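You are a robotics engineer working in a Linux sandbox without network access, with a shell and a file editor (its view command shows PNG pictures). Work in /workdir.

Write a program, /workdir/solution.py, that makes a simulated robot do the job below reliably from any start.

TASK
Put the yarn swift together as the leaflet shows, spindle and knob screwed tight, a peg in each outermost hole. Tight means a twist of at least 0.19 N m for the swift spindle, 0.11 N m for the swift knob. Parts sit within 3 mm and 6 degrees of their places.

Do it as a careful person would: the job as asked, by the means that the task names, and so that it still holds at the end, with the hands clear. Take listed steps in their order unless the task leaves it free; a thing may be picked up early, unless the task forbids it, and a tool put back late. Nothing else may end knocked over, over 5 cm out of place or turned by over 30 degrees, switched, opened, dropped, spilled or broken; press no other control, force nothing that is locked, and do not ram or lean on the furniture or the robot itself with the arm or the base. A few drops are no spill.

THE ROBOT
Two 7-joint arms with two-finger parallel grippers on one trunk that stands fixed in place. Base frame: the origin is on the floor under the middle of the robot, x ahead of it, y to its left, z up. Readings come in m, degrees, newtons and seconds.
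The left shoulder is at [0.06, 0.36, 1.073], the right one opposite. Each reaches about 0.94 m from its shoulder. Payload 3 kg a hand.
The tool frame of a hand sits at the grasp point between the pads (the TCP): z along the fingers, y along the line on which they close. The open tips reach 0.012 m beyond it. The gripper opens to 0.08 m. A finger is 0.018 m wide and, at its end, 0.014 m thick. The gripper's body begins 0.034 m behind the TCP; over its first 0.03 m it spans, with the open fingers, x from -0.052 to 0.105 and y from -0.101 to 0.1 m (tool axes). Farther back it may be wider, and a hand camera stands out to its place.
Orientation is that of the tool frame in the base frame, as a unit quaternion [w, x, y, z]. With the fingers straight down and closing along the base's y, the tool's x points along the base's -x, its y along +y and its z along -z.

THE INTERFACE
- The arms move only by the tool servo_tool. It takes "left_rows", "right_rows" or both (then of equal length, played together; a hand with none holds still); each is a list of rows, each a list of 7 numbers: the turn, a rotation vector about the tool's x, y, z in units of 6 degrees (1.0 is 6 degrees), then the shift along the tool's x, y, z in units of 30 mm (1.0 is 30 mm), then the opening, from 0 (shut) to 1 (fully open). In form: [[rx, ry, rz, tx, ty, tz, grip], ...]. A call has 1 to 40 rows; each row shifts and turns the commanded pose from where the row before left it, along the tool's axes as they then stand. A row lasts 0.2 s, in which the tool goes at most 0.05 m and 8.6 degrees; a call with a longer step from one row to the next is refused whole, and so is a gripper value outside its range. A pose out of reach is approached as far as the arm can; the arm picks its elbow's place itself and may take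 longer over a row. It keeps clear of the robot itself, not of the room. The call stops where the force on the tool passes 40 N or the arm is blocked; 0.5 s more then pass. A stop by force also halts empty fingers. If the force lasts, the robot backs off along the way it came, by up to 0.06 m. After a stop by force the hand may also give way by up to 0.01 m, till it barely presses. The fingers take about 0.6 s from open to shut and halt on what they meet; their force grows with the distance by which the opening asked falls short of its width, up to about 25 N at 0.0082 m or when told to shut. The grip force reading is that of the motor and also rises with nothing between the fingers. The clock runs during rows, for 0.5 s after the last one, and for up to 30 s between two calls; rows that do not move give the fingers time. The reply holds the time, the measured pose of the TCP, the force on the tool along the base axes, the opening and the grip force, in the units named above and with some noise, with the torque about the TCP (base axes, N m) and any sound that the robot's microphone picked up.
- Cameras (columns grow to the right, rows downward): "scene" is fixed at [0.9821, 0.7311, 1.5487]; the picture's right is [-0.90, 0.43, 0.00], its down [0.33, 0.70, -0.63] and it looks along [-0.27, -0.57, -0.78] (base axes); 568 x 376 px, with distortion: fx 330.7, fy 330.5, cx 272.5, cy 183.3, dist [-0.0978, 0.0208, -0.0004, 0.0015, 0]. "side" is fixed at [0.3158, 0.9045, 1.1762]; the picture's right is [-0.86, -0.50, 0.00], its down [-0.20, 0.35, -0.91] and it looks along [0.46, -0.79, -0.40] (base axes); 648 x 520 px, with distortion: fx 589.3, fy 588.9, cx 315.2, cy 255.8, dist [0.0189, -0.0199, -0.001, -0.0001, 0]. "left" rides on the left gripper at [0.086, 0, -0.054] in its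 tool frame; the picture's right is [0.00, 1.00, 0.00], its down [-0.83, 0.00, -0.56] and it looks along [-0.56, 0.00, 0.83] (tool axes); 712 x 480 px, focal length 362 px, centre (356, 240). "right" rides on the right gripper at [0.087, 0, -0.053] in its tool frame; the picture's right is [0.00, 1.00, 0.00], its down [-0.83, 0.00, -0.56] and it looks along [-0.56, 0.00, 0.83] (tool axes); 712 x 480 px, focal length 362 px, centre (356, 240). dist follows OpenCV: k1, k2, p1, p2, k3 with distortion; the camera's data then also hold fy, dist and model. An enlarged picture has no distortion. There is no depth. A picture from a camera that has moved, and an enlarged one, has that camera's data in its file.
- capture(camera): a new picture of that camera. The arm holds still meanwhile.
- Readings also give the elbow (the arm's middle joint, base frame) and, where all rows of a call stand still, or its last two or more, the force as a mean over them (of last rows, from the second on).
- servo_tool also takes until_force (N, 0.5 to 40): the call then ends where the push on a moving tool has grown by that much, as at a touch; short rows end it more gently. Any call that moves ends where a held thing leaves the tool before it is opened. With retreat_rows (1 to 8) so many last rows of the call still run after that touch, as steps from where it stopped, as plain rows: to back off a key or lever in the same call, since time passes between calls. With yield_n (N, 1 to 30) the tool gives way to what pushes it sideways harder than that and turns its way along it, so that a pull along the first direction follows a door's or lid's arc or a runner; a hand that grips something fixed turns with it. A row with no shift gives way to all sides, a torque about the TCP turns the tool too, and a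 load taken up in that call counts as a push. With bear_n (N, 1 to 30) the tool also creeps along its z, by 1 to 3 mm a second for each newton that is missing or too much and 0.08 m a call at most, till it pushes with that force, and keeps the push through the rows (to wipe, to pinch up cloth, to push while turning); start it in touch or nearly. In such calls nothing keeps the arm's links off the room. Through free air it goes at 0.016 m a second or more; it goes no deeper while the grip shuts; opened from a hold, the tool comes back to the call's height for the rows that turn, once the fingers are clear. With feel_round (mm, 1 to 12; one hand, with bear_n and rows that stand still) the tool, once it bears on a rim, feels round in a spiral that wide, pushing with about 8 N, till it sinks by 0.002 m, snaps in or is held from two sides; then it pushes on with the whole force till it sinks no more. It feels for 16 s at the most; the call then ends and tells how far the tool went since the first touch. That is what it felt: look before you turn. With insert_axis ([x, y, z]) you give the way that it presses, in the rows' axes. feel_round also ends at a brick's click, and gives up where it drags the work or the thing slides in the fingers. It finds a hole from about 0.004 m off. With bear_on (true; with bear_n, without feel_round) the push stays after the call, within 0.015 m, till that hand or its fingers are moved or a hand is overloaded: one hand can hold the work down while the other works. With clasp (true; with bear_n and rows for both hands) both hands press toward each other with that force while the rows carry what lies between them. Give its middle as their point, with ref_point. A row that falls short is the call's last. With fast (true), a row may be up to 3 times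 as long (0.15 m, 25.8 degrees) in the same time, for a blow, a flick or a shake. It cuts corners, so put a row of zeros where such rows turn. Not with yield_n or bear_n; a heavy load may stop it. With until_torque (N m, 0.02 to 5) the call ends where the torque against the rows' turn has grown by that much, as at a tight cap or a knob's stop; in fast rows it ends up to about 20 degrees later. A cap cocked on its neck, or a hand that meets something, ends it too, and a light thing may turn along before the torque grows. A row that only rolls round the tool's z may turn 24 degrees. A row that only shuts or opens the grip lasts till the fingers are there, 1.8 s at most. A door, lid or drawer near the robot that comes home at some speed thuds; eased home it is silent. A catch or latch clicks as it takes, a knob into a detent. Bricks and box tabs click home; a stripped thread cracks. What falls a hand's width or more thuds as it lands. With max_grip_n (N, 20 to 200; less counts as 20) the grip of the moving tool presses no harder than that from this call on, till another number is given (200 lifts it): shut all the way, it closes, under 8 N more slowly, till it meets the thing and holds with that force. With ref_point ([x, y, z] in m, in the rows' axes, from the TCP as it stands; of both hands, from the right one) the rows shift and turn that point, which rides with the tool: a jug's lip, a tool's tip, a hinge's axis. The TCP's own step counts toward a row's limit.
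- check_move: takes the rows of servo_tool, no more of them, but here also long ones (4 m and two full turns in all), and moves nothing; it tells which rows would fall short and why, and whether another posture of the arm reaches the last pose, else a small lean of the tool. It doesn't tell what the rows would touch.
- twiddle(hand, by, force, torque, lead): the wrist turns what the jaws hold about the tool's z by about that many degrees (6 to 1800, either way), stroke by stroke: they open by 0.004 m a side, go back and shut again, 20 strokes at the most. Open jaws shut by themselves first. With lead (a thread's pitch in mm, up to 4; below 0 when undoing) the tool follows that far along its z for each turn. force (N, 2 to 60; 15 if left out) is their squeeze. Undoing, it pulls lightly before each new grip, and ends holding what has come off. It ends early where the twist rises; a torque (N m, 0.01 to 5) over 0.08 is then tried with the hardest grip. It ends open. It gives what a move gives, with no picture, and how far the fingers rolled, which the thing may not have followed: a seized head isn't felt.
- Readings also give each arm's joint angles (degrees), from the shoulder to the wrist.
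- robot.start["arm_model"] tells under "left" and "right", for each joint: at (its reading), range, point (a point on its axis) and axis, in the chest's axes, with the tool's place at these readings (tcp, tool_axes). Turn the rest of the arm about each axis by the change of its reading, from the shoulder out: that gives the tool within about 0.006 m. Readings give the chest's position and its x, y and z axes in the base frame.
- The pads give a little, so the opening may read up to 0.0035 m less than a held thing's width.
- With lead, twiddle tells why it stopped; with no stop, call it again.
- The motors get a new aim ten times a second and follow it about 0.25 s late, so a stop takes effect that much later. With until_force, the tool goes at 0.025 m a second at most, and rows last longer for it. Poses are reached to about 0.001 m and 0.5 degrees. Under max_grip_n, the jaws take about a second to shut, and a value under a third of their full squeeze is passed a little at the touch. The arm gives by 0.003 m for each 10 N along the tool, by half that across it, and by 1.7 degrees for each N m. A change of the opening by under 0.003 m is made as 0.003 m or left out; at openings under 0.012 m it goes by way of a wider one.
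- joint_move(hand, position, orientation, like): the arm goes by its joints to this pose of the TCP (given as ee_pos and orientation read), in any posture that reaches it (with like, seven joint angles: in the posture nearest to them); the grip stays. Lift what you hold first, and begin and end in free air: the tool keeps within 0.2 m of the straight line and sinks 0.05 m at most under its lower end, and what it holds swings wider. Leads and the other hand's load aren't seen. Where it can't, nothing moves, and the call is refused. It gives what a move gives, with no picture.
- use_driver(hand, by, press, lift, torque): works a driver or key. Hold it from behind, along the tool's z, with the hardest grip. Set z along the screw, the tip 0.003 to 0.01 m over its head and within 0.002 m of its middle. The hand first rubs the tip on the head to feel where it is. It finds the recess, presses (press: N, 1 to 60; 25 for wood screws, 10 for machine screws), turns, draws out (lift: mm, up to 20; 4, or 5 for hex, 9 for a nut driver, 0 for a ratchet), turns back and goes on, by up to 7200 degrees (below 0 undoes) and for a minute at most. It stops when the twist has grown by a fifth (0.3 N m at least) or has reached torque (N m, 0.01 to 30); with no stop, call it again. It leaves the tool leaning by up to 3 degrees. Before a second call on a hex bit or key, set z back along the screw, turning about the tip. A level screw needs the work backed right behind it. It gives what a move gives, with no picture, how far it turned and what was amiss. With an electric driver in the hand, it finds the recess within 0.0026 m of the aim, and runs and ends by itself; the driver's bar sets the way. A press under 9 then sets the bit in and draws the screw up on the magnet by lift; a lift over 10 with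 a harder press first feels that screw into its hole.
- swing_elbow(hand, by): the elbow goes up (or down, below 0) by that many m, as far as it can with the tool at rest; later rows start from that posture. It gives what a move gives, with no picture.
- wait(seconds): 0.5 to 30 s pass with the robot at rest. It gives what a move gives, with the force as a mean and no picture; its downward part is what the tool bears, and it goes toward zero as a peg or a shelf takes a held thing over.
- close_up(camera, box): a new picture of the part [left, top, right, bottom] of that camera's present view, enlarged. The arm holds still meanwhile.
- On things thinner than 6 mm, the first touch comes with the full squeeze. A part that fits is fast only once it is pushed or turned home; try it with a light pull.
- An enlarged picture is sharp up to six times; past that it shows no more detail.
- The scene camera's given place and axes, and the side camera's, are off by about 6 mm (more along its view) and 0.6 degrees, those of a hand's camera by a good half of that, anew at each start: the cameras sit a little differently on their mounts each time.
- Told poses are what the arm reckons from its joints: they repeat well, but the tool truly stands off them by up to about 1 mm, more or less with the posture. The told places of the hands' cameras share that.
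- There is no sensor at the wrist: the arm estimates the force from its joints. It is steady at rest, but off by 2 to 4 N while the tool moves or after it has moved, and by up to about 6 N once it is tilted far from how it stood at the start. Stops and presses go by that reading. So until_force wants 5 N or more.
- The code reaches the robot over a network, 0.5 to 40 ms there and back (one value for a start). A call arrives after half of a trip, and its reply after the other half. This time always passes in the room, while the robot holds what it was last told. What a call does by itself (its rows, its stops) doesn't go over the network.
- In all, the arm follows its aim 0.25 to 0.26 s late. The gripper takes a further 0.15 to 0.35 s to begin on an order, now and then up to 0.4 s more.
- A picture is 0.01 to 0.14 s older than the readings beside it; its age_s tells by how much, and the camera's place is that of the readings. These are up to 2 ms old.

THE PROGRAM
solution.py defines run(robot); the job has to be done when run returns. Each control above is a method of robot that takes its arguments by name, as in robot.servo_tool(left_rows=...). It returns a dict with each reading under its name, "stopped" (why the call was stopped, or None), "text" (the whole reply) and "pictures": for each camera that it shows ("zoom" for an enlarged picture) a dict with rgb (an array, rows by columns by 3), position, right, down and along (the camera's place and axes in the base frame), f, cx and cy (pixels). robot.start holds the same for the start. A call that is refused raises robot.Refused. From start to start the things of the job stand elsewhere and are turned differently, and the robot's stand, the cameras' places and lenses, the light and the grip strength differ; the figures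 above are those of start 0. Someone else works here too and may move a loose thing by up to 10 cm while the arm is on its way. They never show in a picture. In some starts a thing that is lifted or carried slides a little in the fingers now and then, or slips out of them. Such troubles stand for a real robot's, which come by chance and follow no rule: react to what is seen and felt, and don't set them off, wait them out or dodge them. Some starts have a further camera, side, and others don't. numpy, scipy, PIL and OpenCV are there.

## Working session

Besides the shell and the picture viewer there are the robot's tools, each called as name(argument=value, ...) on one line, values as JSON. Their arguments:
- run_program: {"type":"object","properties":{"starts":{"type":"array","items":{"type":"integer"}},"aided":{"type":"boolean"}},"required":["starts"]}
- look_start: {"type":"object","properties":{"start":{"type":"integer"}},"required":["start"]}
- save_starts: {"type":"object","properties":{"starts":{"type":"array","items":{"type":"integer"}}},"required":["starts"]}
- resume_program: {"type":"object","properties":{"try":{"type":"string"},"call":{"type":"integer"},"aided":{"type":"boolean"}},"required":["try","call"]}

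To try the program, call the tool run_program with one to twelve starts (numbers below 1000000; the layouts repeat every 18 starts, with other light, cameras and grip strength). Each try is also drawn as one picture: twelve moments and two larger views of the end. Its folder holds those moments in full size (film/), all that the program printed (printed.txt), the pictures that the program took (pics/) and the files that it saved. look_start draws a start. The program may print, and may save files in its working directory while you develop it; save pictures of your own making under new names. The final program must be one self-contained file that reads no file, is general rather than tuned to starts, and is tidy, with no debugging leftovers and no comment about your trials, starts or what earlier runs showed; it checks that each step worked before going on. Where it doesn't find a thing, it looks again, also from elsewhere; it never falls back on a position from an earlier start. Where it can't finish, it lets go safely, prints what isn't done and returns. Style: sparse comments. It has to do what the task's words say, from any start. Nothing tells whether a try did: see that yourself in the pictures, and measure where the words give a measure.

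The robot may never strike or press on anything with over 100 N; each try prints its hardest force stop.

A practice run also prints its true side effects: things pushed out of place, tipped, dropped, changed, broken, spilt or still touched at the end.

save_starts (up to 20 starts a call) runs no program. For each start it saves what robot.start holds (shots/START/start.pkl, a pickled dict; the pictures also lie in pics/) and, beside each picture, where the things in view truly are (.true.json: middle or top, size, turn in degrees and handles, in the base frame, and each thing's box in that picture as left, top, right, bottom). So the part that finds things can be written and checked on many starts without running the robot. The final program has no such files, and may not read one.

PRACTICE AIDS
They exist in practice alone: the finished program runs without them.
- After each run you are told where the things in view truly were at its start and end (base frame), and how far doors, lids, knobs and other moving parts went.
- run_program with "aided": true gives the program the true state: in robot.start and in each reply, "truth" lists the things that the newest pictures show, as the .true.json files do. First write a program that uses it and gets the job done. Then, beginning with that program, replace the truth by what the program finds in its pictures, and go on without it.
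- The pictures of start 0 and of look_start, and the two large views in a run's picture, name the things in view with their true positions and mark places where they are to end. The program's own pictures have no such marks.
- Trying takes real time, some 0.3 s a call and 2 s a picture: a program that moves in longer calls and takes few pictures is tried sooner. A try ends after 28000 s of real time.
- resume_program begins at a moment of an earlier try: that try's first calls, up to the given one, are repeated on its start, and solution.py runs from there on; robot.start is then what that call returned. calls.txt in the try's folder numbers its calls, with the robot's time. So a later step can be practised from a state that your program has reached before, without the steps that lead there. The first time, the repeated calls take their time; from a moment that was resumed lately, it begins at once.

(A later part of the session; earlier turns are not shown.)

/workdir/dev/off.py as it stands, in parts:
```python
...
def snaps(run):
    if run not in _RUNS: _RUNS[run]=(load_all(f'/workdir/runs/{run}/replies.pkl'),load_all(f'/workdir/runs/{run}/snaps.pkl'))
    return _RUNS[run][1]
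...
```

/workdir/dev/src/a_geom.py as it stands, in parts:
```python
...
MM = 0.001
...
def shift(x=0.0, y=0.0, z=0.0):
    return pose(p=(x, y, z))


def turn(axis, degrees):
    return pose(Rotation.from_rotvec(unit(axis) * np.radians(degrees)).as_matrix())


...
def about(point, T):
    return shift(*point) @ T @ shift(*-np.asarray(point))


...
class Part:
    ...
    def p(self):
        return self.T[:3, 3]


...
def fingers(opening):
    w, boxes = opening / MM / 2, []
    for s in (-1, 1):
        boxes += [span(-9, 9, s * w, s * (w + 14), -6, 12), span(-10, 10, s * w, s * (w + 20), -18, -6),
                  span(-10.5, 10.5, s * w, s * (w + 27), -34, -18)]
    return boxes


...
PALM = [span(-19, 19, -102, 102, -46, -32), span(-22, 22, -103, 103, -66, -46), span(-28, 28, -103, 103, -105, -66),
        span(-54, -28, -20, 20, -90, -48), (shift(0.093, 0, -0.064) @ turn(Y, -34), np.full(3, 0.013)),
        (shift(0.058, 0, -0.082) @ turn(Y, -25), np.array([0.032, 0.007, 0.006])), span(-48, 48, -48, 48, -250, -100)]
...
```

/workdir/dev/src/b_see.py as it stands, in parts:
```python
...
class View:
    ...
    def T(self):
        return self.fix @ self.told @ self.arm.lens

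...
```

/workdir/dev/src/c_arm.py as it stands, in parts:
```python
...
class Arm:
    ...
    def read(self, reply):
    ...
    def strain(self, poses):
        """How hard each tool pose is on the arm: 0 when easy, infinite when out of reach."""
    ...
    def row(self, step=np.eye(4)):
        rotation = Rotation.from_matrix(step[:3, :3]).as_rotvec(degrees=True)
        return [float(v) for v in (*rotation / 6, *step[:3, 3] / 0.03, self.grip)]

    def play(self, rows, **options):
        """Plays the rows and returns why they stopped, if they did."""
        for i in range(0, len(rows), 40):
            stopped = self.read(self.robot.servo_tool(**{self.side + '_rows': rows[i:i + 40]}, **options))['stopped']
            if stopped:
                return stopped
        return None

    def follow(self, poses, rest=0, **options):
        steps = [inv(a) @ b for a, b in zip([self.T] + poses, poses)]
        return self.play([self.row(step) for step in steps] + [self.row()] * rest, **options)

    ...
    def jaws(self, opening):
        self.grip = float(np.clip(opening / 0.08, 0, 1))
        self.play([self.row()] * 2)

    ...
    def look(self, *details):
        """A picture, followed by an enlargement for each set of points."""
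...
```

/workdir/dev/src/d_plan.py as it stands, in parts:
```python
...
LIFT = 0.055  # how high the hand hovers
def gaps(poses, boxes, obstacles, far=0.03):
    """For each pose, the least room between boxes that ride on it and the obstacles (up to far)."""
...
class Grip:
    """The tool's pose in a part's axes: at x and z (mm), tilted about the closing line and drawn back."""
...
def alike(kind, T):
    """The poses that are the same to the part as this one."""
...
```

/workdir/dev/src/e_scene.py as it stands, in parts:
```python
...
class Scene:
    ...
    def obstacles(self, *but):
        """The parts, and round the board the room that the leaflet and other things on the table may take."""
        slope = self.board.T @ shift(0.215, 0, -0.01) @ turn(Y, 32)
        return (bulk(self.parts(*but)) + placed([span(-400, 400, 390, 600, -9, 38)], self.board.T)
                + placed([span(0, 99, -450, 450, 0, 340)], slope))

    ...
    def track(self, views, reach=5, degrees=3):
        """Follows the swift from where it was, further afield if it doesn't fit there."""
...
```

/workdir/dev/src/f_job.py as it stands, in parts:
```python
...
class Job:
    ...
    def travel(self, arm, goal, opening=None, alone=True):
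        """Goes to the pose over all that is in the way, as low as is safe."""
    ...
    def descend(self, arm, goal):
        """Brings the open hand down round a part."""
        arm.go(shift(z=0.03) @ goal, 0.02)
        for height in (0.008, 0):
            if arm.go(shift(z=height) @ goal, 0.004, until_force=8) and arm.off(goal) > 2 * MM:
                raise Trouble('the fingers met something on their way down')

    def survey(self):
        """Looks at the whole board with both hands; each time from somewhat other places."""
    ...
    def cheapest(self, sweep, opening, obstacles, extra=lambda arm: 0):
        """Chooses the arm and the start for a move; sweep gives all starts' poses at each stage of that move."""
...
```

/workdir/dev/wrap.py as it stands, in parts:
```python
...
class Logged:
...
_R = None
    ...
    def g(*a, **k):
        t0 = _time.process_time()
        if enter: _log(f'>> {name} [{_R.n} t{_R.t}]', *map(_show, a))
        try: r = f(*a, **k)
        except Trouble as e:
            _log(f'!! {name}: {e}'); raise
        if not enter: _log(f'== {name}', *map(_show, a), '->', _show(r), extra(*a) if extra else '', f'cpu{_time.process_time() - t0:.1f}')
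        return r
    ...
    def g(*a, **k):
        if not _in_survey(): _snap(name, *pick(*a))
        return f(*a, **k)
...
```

```bash
cd /workdir; cat dev/src/a_geom.py dev/src/d_plan.py; cat dev/exp6.py; cat dev/build.sh
```

```text
"""Assembles the table yarn swift: look, plan a grasp, place, check, and try again where needed."""
import itertools
from collections import Counter, namedtuple
from contextlib import contextmanager, suppress

import cv2
import numpy as np
from scipy.spatial.transform import Rotation

MM = 0.001
X, Y, Z = np.eye(3)
SIGNS = np.array(list(itertools.product((-1, 1), repeat=3)))
TABLE, TOP = 0.72, 0.729  # heights of the table and of the board on it


class Trouble(Exception):
    """A step went wrong in a way that a new attempt may put right."""


# ---------------------------------------------------------------- poses

def pose(R=np.eye(3), p=(0, 0, 0)):
    T = np.eye(4)
    T[:3, :3], T[:3, 3] = R, p
    return T


def shift(x=0.0, y=0.0, z=0.0):
    return pose(p=(x, y, z))


def turn(axis, degrees):
    return pose(Rotation.from_rotvec(unit(axis) * np.radians(degrees)).as_matrix())


def twist(xi):
    return pose(Rotation.from_rotvec(xi[3:]).as_matrix(), xi[:3])


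def about(point, T):
    return shift(*point) @ T @ shift(*-np.asarray(point))


def unit(v):
    v = np.asarray(v, float)
    return v / (np.linalg.norm(v, axis=-1, keepdims=True) + 1e-12)


def carry(T, points):
    return points @ T[:3, :3].T + T[:3, 3]


def heading(T):
    return np.degrees(np.arctan2(T[1, 0], T[0, 0]))


def lean(T):
    return np.degrees(np.arccos(np.clip(T[2, 2], -1, 1)))


def wrap(degrees, period=360):
    return (degrees + period / 2) % period - period / 2


def swing(a, b):
    """The shortest rotation that takes direction a to direction b."""
    axis = np.cross(a, b)
    angle = np.degrees(np.arctan2(np.linalg.norm(axis), a @ b))
    return turn(axis if np.linalg.norm(axis) > 1e-9 else Y, angle)


def flat(x, y, z, degrees=0.0):
    return shift(x, y, z) @ turn(Z, degrees)


inv, norm = np.linalg.inv, np.linalg.norm
DOWN = turn(Y, 180)


# ---------------------------------------------------------------- shapes (given in mm)

def span(x0, x1, y0, y1, z0, z1):
    """A box as (pose of its middle, half sizes)."""
    lo, hi = np.array([x0, y0, z0]) * MM, np.array([x1, y1, z1]) * MM
    return shift(*(lo + hi) / 2), np.abs(hi - lo) / 2


def line(a, b):
    a, b = np.array(a) * MM, np.array(b) * MM
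    n = max(2, int(norm(b - a) / MM))
    t = (np.arange(n)[:, None] + 0.5) / n
    return a + t * (b - a), np.tile((b - a) / n, (n, 1))


def circle(x, z, r, y=0):
    n = max(40, int(6.3 * r))
    a = np.arange(n) * 2 * np.pi / n
    c, s = np.cos(a), np.sin(a)
    return (np.column_stack([x + r * c, y + r * s, z + 0 * a]) * MM,
            np.column_stack([-s, c, 0 * a]) * (2 * np.pi * r * MM / n))


def prism(outline, y0, y1):
    """The edges of an x-z outline drawn out along y."""
    edges = []
    for (xa, za), (xb, zb) in zip(outline, outline[1:] + outline[:1]):
        edges += [line((xa, y, za), (xb, y, zb)) for y in (y0, y1)]
        edges.append(line((xa, y0, za), (xa, y1, za)))
    return edges


class Shape:
    """Boxes and a turned profile, with the edges that a camera can see of them.

    The profile runs upward as (radius, height, sides); sunk lowers what hides, so that bevels stay in view."""

    def __init__(self, boxes=(), edges=(), profile=(), creases=True, sunk=0, rounding=0):
        self.profile, self.creases = np.array(profile, float).reshape(-1, 3) * [MM, MM, 1], creases
        self.sunk, self.rounding = sunk * MM, rounding * MM
        self.boxes, self.bulk = list(boxes), list(boxes)
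        self.points, self.steps = (np.vstack([e[i] for e in edges] + [np.zeros((0, 3))]) for i in (0, 1))
        for (r0, z0, _), (r1, z1, _) in zip(profile, profile[1:]):
            r = max(r0, r1)
            if z1 - z0 > 2.5 and r > 11:
                T, half = span(-r, r, -0.42 * r, 0.42 * r, z0, z1)
                self.bulk += [(turn(Z, a) @ T, half) for a in (0, 45, 90, 135)]
            elif z1 - z0 > 2.5:
                self.bulk.append(span(-r, r, -r, r, z0, z1))
        self.corners = np.vstack([carry(T, SIGNS * half) for T, half in self.bulk])
        if len(profile):
            a = np.arange(0, 2 * np.pi, np.pi / 6)
            rims = [np.column_stack([r * np.cos(a), r * np.sin(a), z + 0 * a]) for r, z, _ in self.profile]
            self.corners = np.vstack(rims)

    def edges(self, eye):
        if len(self.profile) == 0:
            side = np.sign(self.points) * (np.abs(self.points) > self.corners.max(0) - 1e-6)
            side *= np.abs(side).sum(1, keepdims=True) == 2
            limb = unit(np.cross(self.steps, eye - self.points))
            facing = (limb * side).sum(1, keepdims=True)
            outward = np.where(np.abs(facing) > 1, limb * np.sign(facing), unit(side))
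            return self.points + self.rounding * (outward - side), self.steps
        r, z, sides = self.profile.T[..., None]
        a = np.arange(48) * np.pi / 24
        r = r * np.cos(np.pi / sides) / np.cos((a + np.pi / sides) % (2 * np.pi / sides) - np.pi / sides)
        mesh = np.stack([r * np.cos(a), r * np.sin(a), z + 0 * a], -1)
        ahead = np.roll(mesh, -1, 1)
        normals = np.cross(ahead[:-1] - mesh[1:], ahead[1:] - mesh[:-1])
        facing = (normals * (eye - mesh[:-1])).sum(-1) > 0
        rim = facing[:-1] | facing[1:] if self.creases else facing[:-1] ^ facing[1:]
        limb = (facing ^ np.roll(facing, 1, 1)) & (np.diff(z, axis=0) > 0)
        start, end = np.vstack([mesh[1:-1][rim], mesh[:-1][limb]]), np.vstack([ahead[1:-1][rim], mesh[1:][limb]])
        count = np.ceil(norm(end - start, axis=1) / (0.6 * MM)).astype(int)
        steps = np.repeat((end - start) / count[:, None], count, 0)
        place = np.arange(count.sum()) - np.repeat(np.cumsum(count) - count, count) + 0.5
        points = np.repeat(start, count, 0) + steps * place[:, None]
        return np.vstack([self.points, points]), np.vstack([self.steps, steps])

    def hides(self, points, eye, skin):
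        """Which of the points (in the shape's axes) it hides from the eye, when grown by skin."""
        ray = eye - points
        ray = np.where(np.abs(ray) < 1e-9, 1e-9, ray)
        hidden = np.zeros(len(points), bool)
        for T, half in self.boxes:
            half = half + skin - 0.3 * self.rounding
            lo, hi = T[:3, 3] - half, T[:3, 3] + half - self.sunk * Z
            a, b = (lo - points) / ray, (hi - points) / ray
            hidden |= np.maximum(np.minimum(a, b).max(1), 0) < np.minimum(np.maximum(a, b).min(1), 1)
        square, cross = (ray[:, :2] ** 2).sum(1), (ray[:, :2] * points[:, :2]).sum(1)
        for (r0, z0, sides), (r1, z1, _) in zip(self.profile, self.profile[1:]):
            if z1 - z0 > 2 * MM:
                r = min(r0, r1) * np.cos(np.pi / sides) + skin
                room = cross ** 2 - square * ((points[:, :2] ** 2).sum(1) - r ** 2)
                root = np.sqrt(np.maximum(room, 0))
                a, b = (z0 - skin - points[:, 2]) / ray[:, 2], (z1 + skin - points[:, 2]) / ray[:, 2]
                enter = np.maximum(np.maximum((-cross - root) / square, np.minimum(a, b)), 0)
                hidden |= (room > 0) & (enter < np.minimum(np.minimum((root - cross) / square, np.maximum(a, b)), 1))
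        return hidden


def bar(length, width, height, up, circles, sunk=0):
    """A bar with a halving notch in its middle, opening up (1) or down (-1)."""
    l, w, h, n, floor = length / 2, width / 2, up * height / 2, width / 2 + 0.4, -0.4 * up
    outline = [(-l, -h), (l, -h), (l, h), (n + 1.1, h), (n, floor), (-n, floor), (-n - 1.1, h), (-l, h)]
    boxes = [span(-l, l, -w, w, -h, floor), span(-l, -n - 1, -w, w, -h, h), span(n + 1, l, -w, w, -h, h)]
    return Shape(boxes, prism(outline, -w, w) + [circle(*c) for c in circles], sunk=sunk, rounding=0.9)


def slab(length, width, z0, z1, circles=()):
    l, w = length / 2, width / 2
    edges = prism([(-l, z0), (l, z0), (l, z1), (-l, z1)], -w, w) + [circle(*c) for c in circles]
    return Shape([span(-l, l, -w, w, z0, z1)], edges)


def turned(*points, faceted=(), **options):
    """A turned shape from (radius, height) pairs; those radii that are in faceted have twelve sides."""
    points = [(0, points[0][1]), *points, (0, points[-1][1])]
    return Shape(profile=[(r, z, 12 if r in faceted else 48) for r, z in points], **options)


PEG_HOLES = [(s * x, z, r) for s in (-1, 1) for x in (90, 125, 160) for z, r in ((9, 6.3), (8, 5.3))]
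SOCKETS = (-120, -60, 0, 60, 120)
PAD_EDGES = (((8, 42, 10.15), (8, 52, 10.15)), ((8.8, 41, -5.5), (8.8, 48, -5.5)), ((-8.8, 41, -5.5), (-8.8, 46, -5.5)),
             ((-8.8, 40, -5), (-8.8, 40, 0)), ((8.8, 49.25, -5), (8.8, 49.25, 7)), ((8.8, 54.2, -5), (8.8, 54.2, 7)))
SHAPES = {
    'base': bar(260, 40, 22, 1, [(0, -0.4, 5.9), (0, -0.4, 3.1)]),
    'foot': bar(260, 40, 22, -1, [(0, 11, 4.1)]),
    'lower arm': bar(360, 32, 18, 1, PEG_HOLES + [(0, -0.4, 4.6)], 0.8),
    'upper arm': bar(360, 32, 18, -1, PEG_HOLES + [(0, 9, 4.6)], 0.8),
    'spindle': turned((2, -38.4), (3, -37.3), (3, -21.9), (13, -20.9), (13, -8.9), (3.95, -7.9), (3.95, 30.2),
                      (3, 31.3), (3, 36.75), (2, 38.3), faceted=(13,)),
    'ring': turned((18, -10), (18, 10), edges=[circle(0, z, 4.5) for z in (-10, 10)]),
    'knob': turned((10, -11), (15, -7), (15, 6), (10, 11), faceted=(10, 15)),
    'peg': turned((4, -45), (5, -44), (5, -31.7), (7, -31.7), (7, 29.1), (9.92, 35.2), (9.92, 40.2), (6.2, 45),
                  creases=False),
    'board': slab(390, 740, -9, 0),
    'rack': slab(300, 40, 0, 12, [(x, 12, 5.5) for x in SOCKETS]),
    'pads': Shape([span(0, 0, 0, 0, 99, 99)], [line(*np.multiply(e, (1, s, 1))) for s in (-1, 1) for e in PAD_EDGES]),
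}


def along_bar(length, y, z):
    return np.array([(s * x, k * y, z) for s in (-1, 1) for k in (-1, 1) for x in range(30, length // 2, 10)]) * MM


COLOURS = {  # each kind's colour, and points that show it
    'base': ('walnut', along_bar(260, 10, 8)), 'foot': ('walnut', along_bar(260, 10, 8)),
    'lower arm': ('beech', along_bar(360, 10, 8)), 'upper arm': ('beech', along_bar(360, 10, 8)),
    'ring': ('walnut', circle(0, 5, 11)[0][::4]), 'knob': ('red', circle(0, 4, 7)[0][::4]),
    'spindle': ('brass', circle(0, -14.9, 9)[0][::4]), 'peg': ('teal', line((0, 0, -28), (0, 0, 42))[0][::4]),
}
BARS = ('base', 'foot', 'lower arm', 'upper arm')
TWINS = {'base': 'foot', 'foot': 'base', 'lower arm': 'upper arm', 'upper arm': 'lower arm'}
COLLAR = np.array([0, 0, -14.9]) * MM


class Part:
    def __init__(self, kind, T=None):
        self.kind, self.shape, self.T = kind, SHAPES[kind], T
        self.lay = T  # where it last lay

    @property
    def p(self):
        return self.T[:3, 3]


def put(parts, poses):
    for part, T in zip(parts, poses):
        part.T = T


def fingers(opening):
    w, boxes = opening / MM / 2, []
    for s in (-1, 1):
        boxes += [span(-9, 9, s * w, s * (w + 14), -6, 12), span(-10, 10, s * w, s * (w + 20), -18, -6),
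                  span(-10.5, 10.5, s * w, s * (w + 27), -34, -18)]
    return boxes


CAMERA = np.array([0.086, 0, -0.054])
PALM = [span(-19, 19, -102, 102, -46, -32), span(-22, 22, -103, 103, -66, -46), span(-28, 28, -103, 103, -105, -66),
        span(-54, -28, -20, 20, -90, -48), (shift(0.093, 0, -0.064) @ turn(Y, -34), np.full(3, 0.013)),
        (shift(0.058, 0, -0.082) @ turn(Y, -25), np.array([0.032, 0.007, 0.006])), span(-48, 48, -48, 48, -250, -100)]
SIGHT = [(shift(0.047, 0, -0.06) @ turn(Y, -38), np.array([0.008, 0.012, 0.05]))]  # from a hovering camera to the grasp


def placed(boxes, T):
    return [(T @ B, half) for B, half in boxes]


def bulk(parts):
    return [box for part in parts if part.T is not None for box in placed(part.shape.bulk, part.T)]


# ---------------------------------------------------------------- choosing grips

LIFT = 0.055  # how high the hand hovers


def gaps(poses, boxes, obstacles, far=0.03):
    """For each pose, the least room between boxes that ride on it and the obstacles (up to far)."""
    (A, a), (B, b) = ([np.array(column) for column in zip(*group)] for group in (boxes, obstacles))
    room, back = np.full(len(poses), far), inv(B)
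    for first in range(0, len(poses), 200):
        A_ = poses[first:first + 200, None] @ A
        t = np.tensordot(A_[..., 3], back[:, :3], (2, 2))
        n, i, j = np.nonzero(norm(np.maximum(np.abs(t) - b, 0), axis=-1) < far + norm(a, axis=1)[:, None])
        R = (back[j, :3, :3] @ A_[n, i, :3, :3]).transpose(0, 2, 1)
        crossed = unit(np.cross(np.eye(3)[:, None, None], R)).transpose(1, 0, 2, 3).reshape(-1, 9, 3)
        axes = np.concatenate([np.broadcast_to(np.eye(3), R.shape), R, crossed], 1)
        clear = np.abs(axes @ t[n, i, j, :, None]) - np.abs(axes) @ b[j, :, None]
        clear -= np.abs(axes @ R.transpose(0, 2, 1)) @ a[i, :, None]
        np.minimum.at(room, first + n, clear.max((1, 2)))
    return room


def lowest(poses, boxes):
    corners = np.vstack([carry(T, SIGNS * half) for T, half in boxes])
    return (poses[:, 2, :3] @ corners.T).min(1) + poses[:, 2, 3]


def apart(poses, T):
    """About how far each pose is turned from T, in radians."""
    return np.sqrt(np.abs(3 - (poses[:, :3, :3] * T[:3, :3]).sum((1, 2))))


class Grip:
    """The tool's pose in a part's axes: at x and z (mm), tilted about the closing line and drawn back."""

    def __init__(self, width, x, z, tilt, back=0, gape=12, roll=0):
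        self.width, self.open, self.tilt = width * MM, (width + gape) * MM, tilt
        self.T = shift(x * MM, 0, z * MM) @ turn(Y, tilt) @ DOWN @ shift(z=-back * MM) @ turn(Z, roll)
        self.cost = (x / 55) ** 2 + back / 4 + (tilt / 40) ** 2 * (abs(tilt) < 80) + (12 - gape) / 2

    def blindness(self):
        """What it costs that the camera sees the middle of a bar at a low angle, or not at all."""
        (x, _, z), eye = inv(self.T)[:3, 3] - CAMERA, carry(self.T, CAMERA)
        elevation = np.degrees(np.arctan2(eye[2] - 0.01, abs(eye[0])))
        shown = 8 < np.degrees(np.arctan2(-x, z + 0.015)) < 60 and elevation > 20
        return (max(0, 50 - elevation) / 12) ** 2 if shown else np.inf


def bar_grips(kind, width):
    grips = [Grip(width, s * x, 5.5, tilt, back, gape) for s in (-1, 1) for x in (36, 50, 70, 90, 110)
             for tilt in (-34, -25, -12, 0, 12, 25, 34) for back, gape in ((0, 12), (2, 12), (1, 6))]
    grips += [Grip(width, s * x, 5.5, 0, 11, 7) for s in (-1, 1) for x in (36, 50, 70)]  # by the top alone
    room = gaps(np.array([grip.T for grip in grips]), PALM, SHAPES[kind].bulk)
    return [grip for grip, r in zip(grips, room) if r > 3 * MM]


TILTS = (0, -12, 12, -25, 25, -45, 45)
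LYING_PEG = ((14, 54, 10), (-8, 54, 11), (14, 72, 7.5), (14, 90, 7), (-15, 90, 7), (14, 105, 7.5), (14, 120, 10))
SHAFT, COLLAR_GRIP = Grip(8, 0, 13, 0), Grip(26, 0, -5.3, 38, 2)
GRIPS = {
    **{kind: bar_grips(kind, width) for kind, width in zip(BARS, (40, 40, 32, 32))},
    'ring': [Grip(36, 0, z, tilt, 1) for tilt in TILTS for z in (6, 2)],
    'knob': [Grip(29.7, 0, 3.5, tilt, back) for tilt in TILTS[:5] for back in (1, 4)]
    + [Grip(29.7, s * 3.5, 5.5 * np.sign(90 - tilt), s * tilt, 4.5)
       for s in (-1, 1) for tilt in (35, 55, 90, 125, 145)],
    'peg': [Grip(14, 0, 20, tilt) for tilt in TILTS[:5]]
    + [Grip(14, 0, z, s * tilt, back, gape) for s in (-1, 1) for z, tilt, back in LYING_PEG for gape in (12, 7)],
    'spindle': [SHAFT] + [Grip(26, 0, -14.9, s * tilt, 2, gape) for s in (-1, 1) for tilt in (80, 102, 112, 125)
                          for gape in (12, 7)]
    + [Grip(8, 0, z, s * 102, back, 7) for s in (-1, 1) for z, back in ((4, 4.5), (12, 6), (20, 8))]
    + [Grip(13.3, 0, -14.9, 90, 17, 8, roll) for roll in (-90, 90)],
}


def alike(kind, T):
    """The poses that are the same to the part as this one."""
    if kind in BARS:
        return np.array([T, T @ turn(Z, 180)])
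    if kind == 'peg hole':  # with the camera looking across the arm, an error in depth only turns the rotor
        return np.array([T @ turn(Z, s * a) for s in (-1, 1) for a in (70, 90, 110)])
    axis, frames = T[:3, 2], []
    for up in (axis, -axis)[:1 + (kind == 'ring')]:
        tilt, bearing = np.degrees([np.arccos(np.clip(up[2], -1, 1)), np.arctan2(up[1], up[0])])
        upright = flat(*T[:3, 3], bearing) @ turn(Y, tilt) if tilt > 7 else shift(*T[:3, 3])
        frames += [upright @ turn(Z, a) for a in range(0, 360, 15)]
    return np.array(frames)


Move = namedtuple('Move', 'cost arm grip pick place seat')

_P=[('board', [[1.0, -6e-05, 1e-05, 0.75643], [6e-05, 1.0, -4e-05, 0.16834], [-1e-05, 4e-05, 1.0, 0.72891], [0.0, 0.0, 0.0, 1.0]]), ('rack', [[1.0, -6e-05, 1e-05, 0.75645], [6e-05, 1.0, -4e-05, -0.16166], [-1e-05, 4e-05, 1.0, 0.72889], [0.0, 0.0, 0.0, 1.0]]), ('base', [[0.25337, -0.96737, 0.0, 0.7632], [0.96737, 0.25337, 0.0, 0.16308], [0.0, -0.0, 1.0, 0.74], [0.0, 0.0, 0.0, 1.0]]), ('foot', [[-0.96945, -0.2453, -0.00053, 0.76293], [0.2453, -0.96945, -0.00113, 0.16336], [-0.00024, -0.00123, 1.0, 0.73986], [0.0, 0.0, 0.0, 1.0]]), ('spindle', [[-0.0481, 0.99884, 0.0, 0.7632], [-0.99884, -0.0481, -0.0, 0.16308], [-0.0, -0.0, 1.0, 0.7729], [0.0, 0.0, 0.0, 1.0]]), ('ring', [[0.99998, 0.00568, -0.0, 0.7632], [-0.00568, 0.99998, -0.0, 0.16308], [0.0, 0.0, 1.0, 0.775], [0.0, 0.0, 0.0, 1.0]]), ('lower arm', None), ('upper arm', [[1.0, -0.00084, -0.00142, 0.75625], [0.00084, 1.0, -0.00067, 0.49363], [0.00142, 0.00067, 1.0, 0.73839], [0.0, 0.0, 0.0, 1.0]]), ('knob', [[0.95921, -0.2827, -0.0, 0.81455], [0.2827, 0.95921, -0.0, 0.0124], [0.0, -0.0, 1.0, 0.7402], [0.0, 0.0, 0.0, 1.0]]), ('peg', [[0.99997, -8e-05, -0.00714, 0.87654], [1e-05, 0.99995, -0.00974, -0.16143],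 [0.00714, 0.00974, 0.99993, 0.77411], [0.0, 0.0, 0.0, 1.0]]), ('peg', [[0.99994, -0.0001, -0.01056, 0.81676], [4e-05, 0.99998, -0.00567, -0.1614], [0.01056, 0.00567, 0.99993, 0.77377], [0.0, 0.0, 0.0, 1.0]]), ('peg', [[0.99996, -0.0001, -0.00878, 0.75662], [2e-05, 0.99996, -0.00904, -0.1614], [0.00878, 0.00904, 0.99992, 0.77379], [0.0, 0.0, 0.0, 1.0]]), ('peg', [[0.99998, -0.00012, -0.0062, 0.69633], [6e-05, 0.99996, -0.00849, -0.16128], [0.0062, 0.00849, 0.99994, 0.77413], [0.0, 0.0, 0.0, 1.0]])]
_ji2=Job.__init__
def _j2(s,robot):
    robot.start['pictures'].update(robot.capture(camera='left')['pictures']); _ji2(s,robot); sc=s.scene; P=[Part(k,None if T is None else np.array(T)) for k,T in _P]
    sc.board,sc.rack,sc.base=P[:3]; sc.stand=P[2:2+4]; sc.rotor=[]; sc.loose=P[2+4:]; sc.home=sc.base.p[:2]
Job.__init__=_j2
_st=Job.step
def _s2(s):
    if s.scene.loose[0].kind!='lower arm': raise RuntimeError('exp done')
    return _st(s)
Job.step=_s2
cd /workdir; cat dev/src/[a-y]_*.py > solution.py
if [ "$1" != clean ]; then cat dev/wrap.py "$@" >> solution.py; fi
python3 -m py_compile solution.py
```

```bash
cd /workdir; cat > dev/preset.py <<'E'
import sys,pickle,numpy as np
run,n=sys.argv[1],int(sys.argv[2])
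f=open(f'/workdir/runs/{run}/snaps.pkl','rb'); S=None
while True:
    try: s=pickle.load(f)
    except EOFError: break
    if s['n']<=n: S=s
print('_P=',[(k,None if T is None else np.round(T,5).tolist()) for k,T in S['parts']]); print(f"_NS,_NR={S['ns']},{S['nr']}")
print('''_ji2=Job.__init__
def _j2(s,robot):
    robot.start['pictures'].update(robot.capture(camera='left')['pictures']); robot.start['pictures'].update(robot.capture(camera='right')['pictures'])
    _ji2(s,robot); sc=s.scene; P=[Part(k,None if T is None else np.array(T)) for k,T in _P]
    sc.board,sc.rack,sc.base=P[:3]; sc.stand=P[2:2+_NS]; sc.rotor=P[2+_NS:2+_NS+_NR]; sc.loose=P[2+_NS+_NR:]; sc.home=sc.base.p[:2]
Job.__init__=_j2''')
E
python3 dev/preset.py 034_start48 700 > dev/pre.py; tail -3 runs/034_start48/calls.txt
cat > dev/exp7.py <<'E'
def _pegs(r):
    return [t['tilt'] for t in sorted((t for t in r['truth'] if t['name']=='yarn peg'), key=lambda t: np.arctan2(t['centre'][1]-0.17,t['centre'][0]-0.75))]
def _exp(robot):
    job=Job(robot); sc=job.scene; job.survey()
    arm=job.left; bar_=sc.rotor[0]
    for x in (60,):
        grip=Grip(32,x,6,0)
        starts=[T@grip.T for T in alike('lower arm',bar_.T)]+[T@Grip(32,-x,6,0).T for T in alike('lower arm',bar_.T)]
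        starts=[T for T in starts if T[1,3]>sc.base.p[1]]
        start=min(starts,key=lambda T: sum(arm.strain(about(sc.base.p,turn(Z,a))@T)[0] for a in (0,45,90)))
        job.travel(arm,shift(z=LIFT)@start,0.044); sc.track(arm.look()); job.descend(arm,start)
        robot.capture(camera='scene')
        def ease(total,peak,acc,creep=0):
            a=[0.0]; v=0
            while a[-1]<total-1e-6:
                v=min(peak,v+acc,np.sqrt(2*acc*(total-a[-1]))+acc/4)
                if a[-1]<creep: v=min(v,0.6)
                a.append(min(total,a[-1]+v))
            return np.array(a[1:])
        profiles=[('A',3,9,0,0.035),('ease3',3,0.3,0,0.035),('ease3creep',3,0.3,3,0.035),('ease2creep',2,0.25,3,0.035),('grip3',3,0.3,0,0),('gripA',3,9,0,0),('tight3',3,0.3,1.5,0.033)]
        for name,peak,acc,creep,op in profiles:
            arm.jaws(0.044); arm.jaws(op); o=[]; t0=_R.t
            for k in range(8):
                a=ease(70,peak,acc,creep); a=a if k%2==0 else 70-a
                arm.follow([about(sc.base.p,turn(Z,v))@start for v in a])
                r1=_pegs(dict(truth=_R.truth)); arm.play([arm.row()]*3)
                o.append(''.join(map(str,r1))+'>'+''.join(map(str,_pegs(dict(truth=_R.truth)))))
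            print(name,len(a),f'{arm.opening*1000:.1f}',' '.join(o),[t['centre'] for t in _R.truth if t['name']=='swift base'])
_run=_exp
E
sh dev/build.sh dev/pre.py dev/exp7.py
```

```text
681 1099.3 s servo_tool
682 1099.4 s capture
683 1107.1 s servo_tool
```

resume_program(try="034_start48", call=683, aided=true)

```text
start 48: the program ran to its end; ended at 1148 s after 26 calls; force stops 0; side effects: swift peg0 is still touched; picture: runs/036_start48/film.png
truly, at the start (base frame, m): cross foot middle [0.828, -0.003, 0.74], turned 88.0 degrees; spacer ring middle [0.626, 0.22, 0.739], turned -93.0 degrees; lower arm middle [0.755, 0.418, 0.738], turned 0.0 degrees; upper arm middle [0.755, 0.493, 0.738], turned 0.0 degrees; yarn peg middle [0.695, -0.162, 0.774], turned -90.0 degrees; yarn peg middle [0.755, -0.162, 0.774], turned -90.0 degrees; yarn peg middle [0.815, -0.162, 0.774], turned -90.0 degrees; yarn peg middle [0.875, -0.162, 0.774], turned -90.0 degrees; swift spindle middle [0.591, -0.143, 0.74], turned 31.0 degrees; swift knob middle [0.587, -0.069, 0.74], turned -89.0 degrees; swift base middle [0.755, 0.168, 0.74], turned -90.0 degrees; swift board middle [0.755, 0.168, 0.73], turned -90.0 degrees
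truly, at the end (base frame, m): cross foot middle [0.752, 0.172, 0.74], turned -1.0 degrees; spacer ring middle [0.752, 0.172, 0.775], turned 77.0 degrees; lower arm middle [0.752, 0.173, 0.795], turned 87.0 degrees; upper arm middle [0.753, 0.172, 0.795], turned 177.0 degrees; yarn peg middle [0.762, 0.332, 0.824], turned 88.0 degrees; yarn peg middle [0.916, 0.165, 0.835], turned 160.0 degrees; yarn peg middle [0.744, 0.02, 0.848], turned 65.0 degrees; yarn peg middle [0.594, 0.186, 0.836], turned -21.0 degrees; swift spindle middle [0.752, 0.172, 0.773], turned 30.0 degrees; swift knob middle [0.752, 0.172, 0.815], turned -34.0 degrees; swift base middle [0.752, 0.172, 0.74], turned -91.0 degrees; swift board middle [0.755, 0.168, 0.73], turned -90.0 degrees; swift leaflet middle [1.078, 0.16, 0.853], turned -86.0 degrees; napkin middle [0.854, 0.655, 0.739], its own corners [[0.776, 0.746, 0.725], [0.782, 0.582, 0.725], [0.928, 0.57, 0.736], [0.922, 0.715, 0.725]], 35% lying open; white bin middle [0.852, 0.655, 0.74], turned -90.0 degrees
truly, parts that move: shipping carton back bottom flap turns from 90 (shut) to 0 (open) degrees: 0 at the start, 0 to 0 on the way, 0 at the end; shipping carton right bottom flap turns from 90 (shut) to 0 (open) degrees: -0 at the start, -0 to -0 on the way, -0 at the end
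Traceback (most recent call last):
  File "solution.py", line 1921, in run
    try: _run(_R)
         ~~~~^^^^
  File "solution.py", line 1943, in _exp
    job.travel(arm,shift(z=LIFT)@start,0.044); sc.track(arm.look()); job.descend(arm,start)
                                                                     ~~~~~~~~~~~^^^^^^^^^^^
  File "solution.py", line 1280, in descend
    raise Trouble('the fingers met something on their way down')
<run_path>.Trouble: the fingers met something on their way down

calls 26 pics 7 sim 1147.8 real 46 cpu 8
```

```bash
cd /workdir; python3 - <<'E'
s=open('dev/exp7.py').read()
a=s.index("        grip=Grip(32,x,6,0)"); b=s.index("        job.travel(arm,shift(z=LIFT)")
s=s[:a]+'''        grips=[Grip(32,s*x,6,t) for s in (-1,1) for t in (0,-15,15)]
        starts=np.array([T@g.T for b in sc.rotor[:2] for T in alike(b.kind,b.T) for g in grips])
        crowded=np.where(gaps(starts,fingers(0.044)+PALM,sc.obstacles(*sc.rotor[:2]))>4*MM,0,np.inf)
        arm,i=job.cheapest([about(sc.base.p,turn(Z,a))@starts for a in (0,20,45,70)],0.044,sc.obstacles(*sc.rotor),lambda arm:crowded); start=starts[i]; print(arm.side,start)
'''+s[b:]
open('dev/exp7.py','w').write(s)
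E
sh dev/build.sh dev/pre.py dev/exp7.py
```

```text
(no output)
```

resume_program(try="034_start48", call=683, aided=true)

```text
start 48: the program ran to its end; ended at 1620 s after 161 calls; force stops 0; side effects: swift upper is still touched; picture: runs/037_start48/film.png
truly, at the start (base frame, m): cross foot middle [0.828, -0.003, 0.74], turned 88.0 degrees; spacer ring middle [0.626, 0.22, 0.739], turned -93.0 degrees; lower arm middle [0.755, 0.418, 0.738], turned 0.0 degrees; upper arm middle [0.755, 0.493, 0.738], turned 0.0 degrees; yarn peg middle [0.695, -0.162, 0.774], turned -90.0 degrees; yarn peg middle [0.755, -0.162, 0.774], turned -90.0 degrees; yarn peg middle [0.815, -0.162, 0.774], turned -90.0 degrees; yarn peg middle [0.875, -0.162, 0.774], turned -90.0 degrees; swift spindle middle [0.591, -0.143, 0.74], turned 31.0 degrees; swift knob middle [0.587, -0.069, 0.74], turned -89.0 degrees; swift base middle [0.755, 0.168, 0.74], turned -90.0 degrees; swift board middle [0.755, 0.168, 0.73], turned -90.0 degrees
truly, at the end (base frame, m): cross foot middle [0.751, 0.173, 0.74], turned -1.0 degrees; spacer ring middle [0.752, 0.173, 0.775], turned 76.0 degrees; lower arm middle [0.752, 0.172, 0.794], turned 90.0 degrees; upper arm middle [0.752, 0.172, 0.794], turned 179.0 degrees; yarn peg middle [0.755, 0.336, 0.835], turned 77.0 degrees; yarn peg middle [0.916, 0.166, 0.835], turned 166.0 degrees; yarn peg middle [0.753, 0.012, 0.835], turned 75.0 degrees; yarn peg middle [0.596, 0.178, 0.835], turned -18.0 degrees; swift spindle middle [0.751, 0.173, 0.773], turned 31.0 degrees; swift knob middle [0.751, 0.173, 0.815], turned -34.0 degrees; swift base middle [0.751, 0.173, 0.74], turned -91.0 degrees; swift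 board middle [0.755, 0.168, 0.73], turned -90.0 degrees; swift leaflet middle [1.078, 0.16, 0.853], turned -86.0 degrees
truly, parts that move: shipping carton back bottom flap turns from 90 (shut) to 0 (open) degrees: 0 at the start, 0 to 0 on the way, 0 at the end; shipping carton right bottom flap turns from 90 (shut) to 0 (open) degrees: -0 at the start, -0 to -0 on the way, -0 at the end
left [[-1.   0.   0.   0.8]
 [ 0.   1.  -0.   0.2]
 [-0.   0.  -1.   0.8]
 [ 0.   0.   0.   1. ]]
A 24 35.0 1180>0080 0181>0080 2181>0080 0800>0800 0080>0080 1800>0800 2180>1080 0181>0080 [[0.752, 0.172, 0.74]]
ease3 31 35.0 8080>8080 5818>5808 8682>8680 6808>6808 8680>8680 6808>6808 8680>8680 6818>6808 [[0.752, 0.172, 0.74]]
ease3creep 34 35.0 8680>8680 6808>6808 8680>8680 6808>6808 8680>8680 6808>6808 8680>8680 6808>6808 [[0.752, 0.172, 0.74]]
ease2creep 43 35.0 8680>8680 6808>6808 8680>8680 6808>6808 8681>8680 6808>6808 8680>8680 0808>0808 [[0.752, 0.172, 0.74]]
grip3 31 31.7 8086>8086 0878>0878 8087>8087 0888>0888 8288>8088 0888>0888 8098>8098 0888>0888 [[0.752, 0.173, 0.74]]
gripA 24 31.7 8088>8098 0888>0889 9089>9099 1989>1989 9199>9199 1989>1989 9098>9199 0889>0889 [[0.751, 0.173, 0.74]]
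tight3 32 32.9 8088>8088 0888>0888 8288>8088 0888>0888 8088>8088 0888>0888 8188>8088 0888>0888 [[0.751, 0.173, 0.74]]
calls 161 pics 8 sim 1619.6 real 1609 cpu 10
```

```bash
cd /workdir; cat dev/src/b_see.py
```

```text
# ---------------------------------------------------------------- fitting shapes to pictures

def camera_pose(picture):
    R = Rotation.from_matrix(np.column_stack([picture[k] for k in ('right', 'down', 'along')]))
    return pose(R.as_matrix(), picture['position'])


class View:
    def __init__(self, picture, arm):
        self.arm, self.opening = arm, arm.opening
        self.rgb = cv2.GaussianBlur(np.asarray(picture['rgb'], np.float32), (0, 0), 0.6)
        self.told = camera_pose(picture)
        self.tool = self.told @ inv(arm.mount)
        self.f, self.centre = picture['f'], np.array([picture['cx'], picture['cy']]) - 0.5
        self.size = np.array(self.rgb.shape[1::-1])
        self.fix, self.maps, self.tints = np.eye(4), None, None

    @property
    def T(self):
        return self.fix @ self.told @ self.arm.lens

    def project(self, points):
        q = carry(inv(self.T), points)
        return self.centre + self.f * q[..., :2] / np.maximum(q[..., 2:], 1e-3), q[..., 2]

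    def slopes(self, points):
        """How the pixels of these points go with their places: n x 2 x 3."""
        q = carry(inv(self.T), points)
        R = self.T[:3, :3].T
        return (R[:2] - q[:, :2, None] / q[:, 2:, None] * R[2]) * (self.f / q[:, 2:, None])

    def ground(self, pixels, z):
        ray = np.column_stack([(np.atleast_2d(pixels) - self.centre) / self.f, np.ones(len(np.atleast_2d(pixels)))])
        ray = ray @ self.T[:3, :3].T
        return self.T[:3, 3] + ray * ((z - self.T[2, 3]) / np.minimum(ray[:, 2:], -1e-3))

    def sample(self, image, pixels):
        pixels = pixels.astype(np.float32)
        if not pixels.size:
            return np.zeros(pixels.shape[:-1] + image.shape[2:], np.float32)
        return cv2.remap(image, pixels[..., 0], pixels[..., 1], cv2.INTER_LINEAR, borderMode=cv2.BORDER_REPLICATE)

    def open_to(self, points, parts, own=()):
        """Which points are in the picture and behind neither the hand nor any of the parts."""
        pixels, depth = self.project(points)
        seen = (depth > 0.02) & ((pixels > 3) & (pixels < self.size - 4)).all(1)
        covers = [(Shape(fingers(self.opening + MM)), self.fix @ self.tool, MM)] * all(p.kind != 'pads' for p in own)
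        covers += [(p.shape, p.T, -0.2 * MM) for p in {*parts, *own} if p.T is not None]
        for shape, T, skin in covers:
            back, at = inv(T), np.flatnonzero(seen)
            seen[at] = ~shape.hides(carry(back, points[at]), carry(back, self.T[:3, 3]), skin)
        return seen

    def edges(self, group, others):
        """Points about 3 px apart on the group's visible edges, and the edges' normals in the picture."""
        found = [p.shape.edges(carry(inv(p.T), self.T[:3, 3])) for p in group]
        points = np.vstack([carry(p.T, e[0]) for p, e in zip(group, found)])
        steps = np.vstack([e[1] @ p.T[:3, :3].T for p, e in zip(group, found)])
        along = self.project(points + steps)[0] - self.project(points)[0]
        keep = np.diff(np.cumsum(np.minimum(norm(along, axis=1) / 3, 1)) // 1, prepend=0) > 0
        keep[keep] = self.open_to(points[keep], others, group)
        return points[keep], unit(along[keep])[:, ::-1] * [1, -1]

    def free_of(self, parts):
        """A mask of the pixels that neither the fingers nor the parts cover."""
        mask = np.ones(self.size[::-1], np.uint8)
        for T, half in placed(fingers(self.opening), self.fix @ self.tool) + bulk(parts):
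            pixels, depth = self.project(carry(T, SIGNS * (half + 2 * MM)))
            if depth.min() > 0.01:
                cv2.fillConvexPoly(mask, cv2.convexHull(pixels.astype(np.int32)), 0)
        return mask

    def tint(self, name):
        """Which pixels have this colour, judged against the colour of the board."""
        if self.tints is None:
            log = np.log((cv2.GaussianBlur(self.rgb, (0, 0), 0.8) + 6) / (self.arm.white + 6))
            light, warm, yellow = log.mean(2), log[..., 0] - log[..., 1], log[..., 1] - log[..., 2]
            red, brass = (warm - 0.6 * yellow > 0.42) & (warm > 0.33), (yellow - warm > 0.42) & (warm > -0.1)
            walnut = ((warm - 0.75 * yellow > 0.075) & (light < -0.17) | (light < -1) & (warm > 0)) & ~red & ~brass
            beech = (warm + 0.12 * light > 0.045) & (light > -0.8) & ~walnut & ~red & ~brass
            self.tints = {'red': red, 'brass': brass, 'walnut': walnut, 'beech': beech, 'teal': warm < -0.5}
        return self.tints[name].astype(np.float32)

    def edge_maps(self):
        """How much each pixel looks like a sharp edge, for eight directions."""
        if self.maps is None:
            gx, gy = (cv2.Sobel(self.rgb, cv2.CV_32F, *d, scale=1 / 8) for d in ((1, 0), (0, 1)))
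            light = cv2.GaussianBlur(self.rgb.mean(2), (0, 0), 3) + 25
            self.maps = []
            for a in np.arange(8) * np.pi / 8:
                g = contrast(gx * np.float32(np.cos(a)) + gy * np.float32(np.sin(a))) / light
                g = g * g / (g * g + 0.035 ** 2)
                self.maps.append(cv2.GaussianBlur(g, (0, 0), 0.8) - cv2.GaussianBlur(g, (0, 0), 5) * 0.7)
            self.maps = np.array(self.maps)
        return self.maps

    def offsets(self, points, normals, reach):
        """For each point, how far along its normal the picture's edge lies, and how clear that is."""
        s = np.arange(-reach - 2, reach + 2.01, 0.5)
        line_ = self.project(points)[0][:, None] + s[:, None] * normals[:, None]
        side = (normals[:, ::-1] * [1, -1])[:, None]
        colour = sum(self.sample(self.rgb, line_ + k * side) for k in (-1.2, 0, 1.2)) / 3
        g = contrast(colour[:, 4:] - colour[:, :-4]) / 2
        s, rows = s[2:-2], np.arange(len(points))
        g /= colour.mean((1, 2))[:, None] + 25
        peak = (g[:, 1:-1] >= g[:, :-2]) & (g[:, 1:-1] > g[:, 2:])
        clear = g[:, 1:-1] / (g[:, 1:-1] + 0.04)
        i = np.argmax(peak * clear * np.exp(-(s[1:-1] / reach) ** 2), axis=1)
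        a, b, c = g[rows, i], g[rows, i + 1], g[rows, i + 2]
        offset = s[i + 1] + 0.25 * np.clip((a - c) / np.minimum(a - 2 * b + c, -1e-9), -2, 2)
        return offset, peak[rows, i] * b ** 2 / (b ** 2 + 0.025 ** 2)


def contrast(change):
    """Size of a change of colour; a change of hue counts for more than one of brightness."""
    grey = change.mean(-1)
    return np.sqrt(grey ** 2 + 3 * ((change - grey[..., None]) ** 2).mean(-1))


class Body:
    """Parts that move as one in a fit, free by sigma (mm and degrees) along and about a frame's axes."""

    def __init__(self, parts, sigma, frame=None):
        self.parts = parts
        self.frame = shift(*parts[0].p) if frame is None else frame
        self.sigma = np.r_[np.array(sigma[:3]) * MM, np.radians(sigma[3:])] + 1e-7
        self.first, self.xi = [p.T for p in parts], np.zeros(6)

    def move(self, step):
        self.xi = self.xi + step
        for part, T in zip(self.parts, self.first):
            part.T = self.frame @ twist(self.xi) @ inv(self.frame) @ T

    def levers(self, points):
        return levers(self.frame @ shift(*self.xi[:3]), points)


def levers(frame, points):
    """How points go with a small shift and turn in the frame's axes: n x 3 x 6."""
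    axes = frame[:3, :3].T
    turns = np.cross(axes[None], (points - frame[:3, 3])[:, None])
    return np.concatenate([np.broadcast_to(axes, turns.shape), turns], 1).transpose(0, 2, 1)


def search(body, views, others, reach):
    """Tries shifts and turns up to reach (mm and degrees) and keeps the one that fits the edges best."""
    reach = np.r_[np.array(reach[:3]) * MM, np.radians(reach[3:])]
    sets = []
    for view in views:
        points, normals = view.edges(body.parts, others)
        pick = slice(None, None, 1 + len(points) // 350)
        points, normals = points[pick], normals[pick]
        if len(points):
            bins = np.round(np.arctan2(normals[:, 1], normals[:, 0]) * 8 / np.pi).astype(int) % 8
            sets.append((view, view.project(points)[0], view.slopes(points) @ body.levers(points), bins))
    if not sets:
        return 0.0
    rate = np.sqrt(np.mean(np.vstack([(s[2] ** 2).sum(1) for s in sets]), axis=0))
    pitch = 1.6
    while np.prod(2 * np.ceil(reach * rate / pitch) + 1) > 30000:
        pitch *= 1.1
    grid = [np.linspace(-r, r, 2 * int(np.ceil(r * k / pitch)) + 1) for r, k in zip(reach, rate)]
    trials = np.stack(np.meshgrid(*grid, indexing='ij'), -1).reshape(-1, 6).astype(np.float32)
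    score = np.zeros(len(trials))
    for view, pixels, slope, bins in sets:
        maps, pixels, slope = view.edge_maps(), (pixels + 0.5).astype(np.float32), slope.astype(np.float32)
        for i in range(0, len(trials), 3000):
            u, v = (np.clip(trials[i:i + 3000] @ slope[:, k].T + pixels[:, k], 0, view.size[k] - 1).astype(np.int32)
                    for k in (0, 1))
            score[i:i + 3000] += maps[bins, v, u].sum(1)
    score *= 1 - 0.04 * ((trials / (reach + 1e-9)) ** 2).sum(1)
    body.move(trials[np.argmax(score)])
    return score.max() / (10 + sum(len(s[1]) for s in sets))


def fit(body, views, others, reaches=(4, 3, 2)):
    """Settles the body on the edges in the views. Returns its edge points and how well each found an edge."""
    prior = body.sigma ** -2.0
    for reach in reaches:
        found = []
        for view in views:
            points, normals = view.edges(body.parts, others)
            if len(points):
                slope = (normals[:, None] @ view.slopes(points) @ body.levers(points))[:, 0]
                found.append((points, slope, *view.offsets(points, normals, reach)))
        if not found:
            return np.zeros((0, 3)), np.zeros(0)
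        points, J, gaps, clear = (np.concatenate(column) for column in zip(*found))
        step = np.zeros(6)
        for scale in np.geomspace(reach, reach / 3.5, 6):
            weight = clear / (1 + ((gaps - J @ step) / scale) ** 2) ** 2 / 4
            step = np.linalg.solve((J.T * weight) @ J + np.diag(prior), J.T @ (weight * gaps) - prior * body.xi)
        body.move(step)
    return points, clear * (np.abs(gaps - J @ step) < 1.3)


def refine(body, views, others):
    """Fits the body to the whole picture and then to its enlargements as well."""
    found = fit(body, views[:1], others)
    return fit(body, views, others, (6, 4, 3)) if len(views) > 1 else found


def best_fit(parts, views, others, sigma, *reaches):
    """Fits the parts where they are, and again after a search within each reach, which must do clearly better."""
    origin, best = [part.T for part in parts], (-1.0,)
    for k, reach in enumerate([None, *reaches]):
        if k < 2 or best[0] < 0.8:
            put(parts, origin)
            if reach:
                search(Body(parts, (9,) * 6), views[:1], others, reach)
            hits = refine(Body(parts, sigma), views, others)[1]
            if share(hits, 40) > best[0] + 0.04:
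                best = share(hits, 40), [part.T for part in parts], hits
                origin = best[1] if reach else origin
    put(parts, best[1])
    return best[2]


def share(hits, fewest=12):
    return hits.sum() / max(len(hits), fewest)


def agreement(part, points, hits):
    """How well a part's edges were found. A bar must match crosswise too, or it could lie anywhere along its line."""
    if part.kind not in BARS:
        return share(hits)
    crosswise = np.abs(carry(inv(part.T), points)[:, 1]) < part.shape.corners[:, 1].max() - 2 * MM
    return min(share(hits, 40), share(hits[crosswise]) + 0.2)


def colour_share(part, views, others):
    name, core = COLOURS[part.kind]
    points, hits = carry(part.T, core), [np.zeros(0)]
    for view in views:
        seen = points[view.open_to(points, [p for p in others if p is not part])]
        if len(seen):
            hits.append(view.sample(view.tint(name), view.project(seen)[0][None])[0])
    return share(np.concatenate(hits), 2)
```

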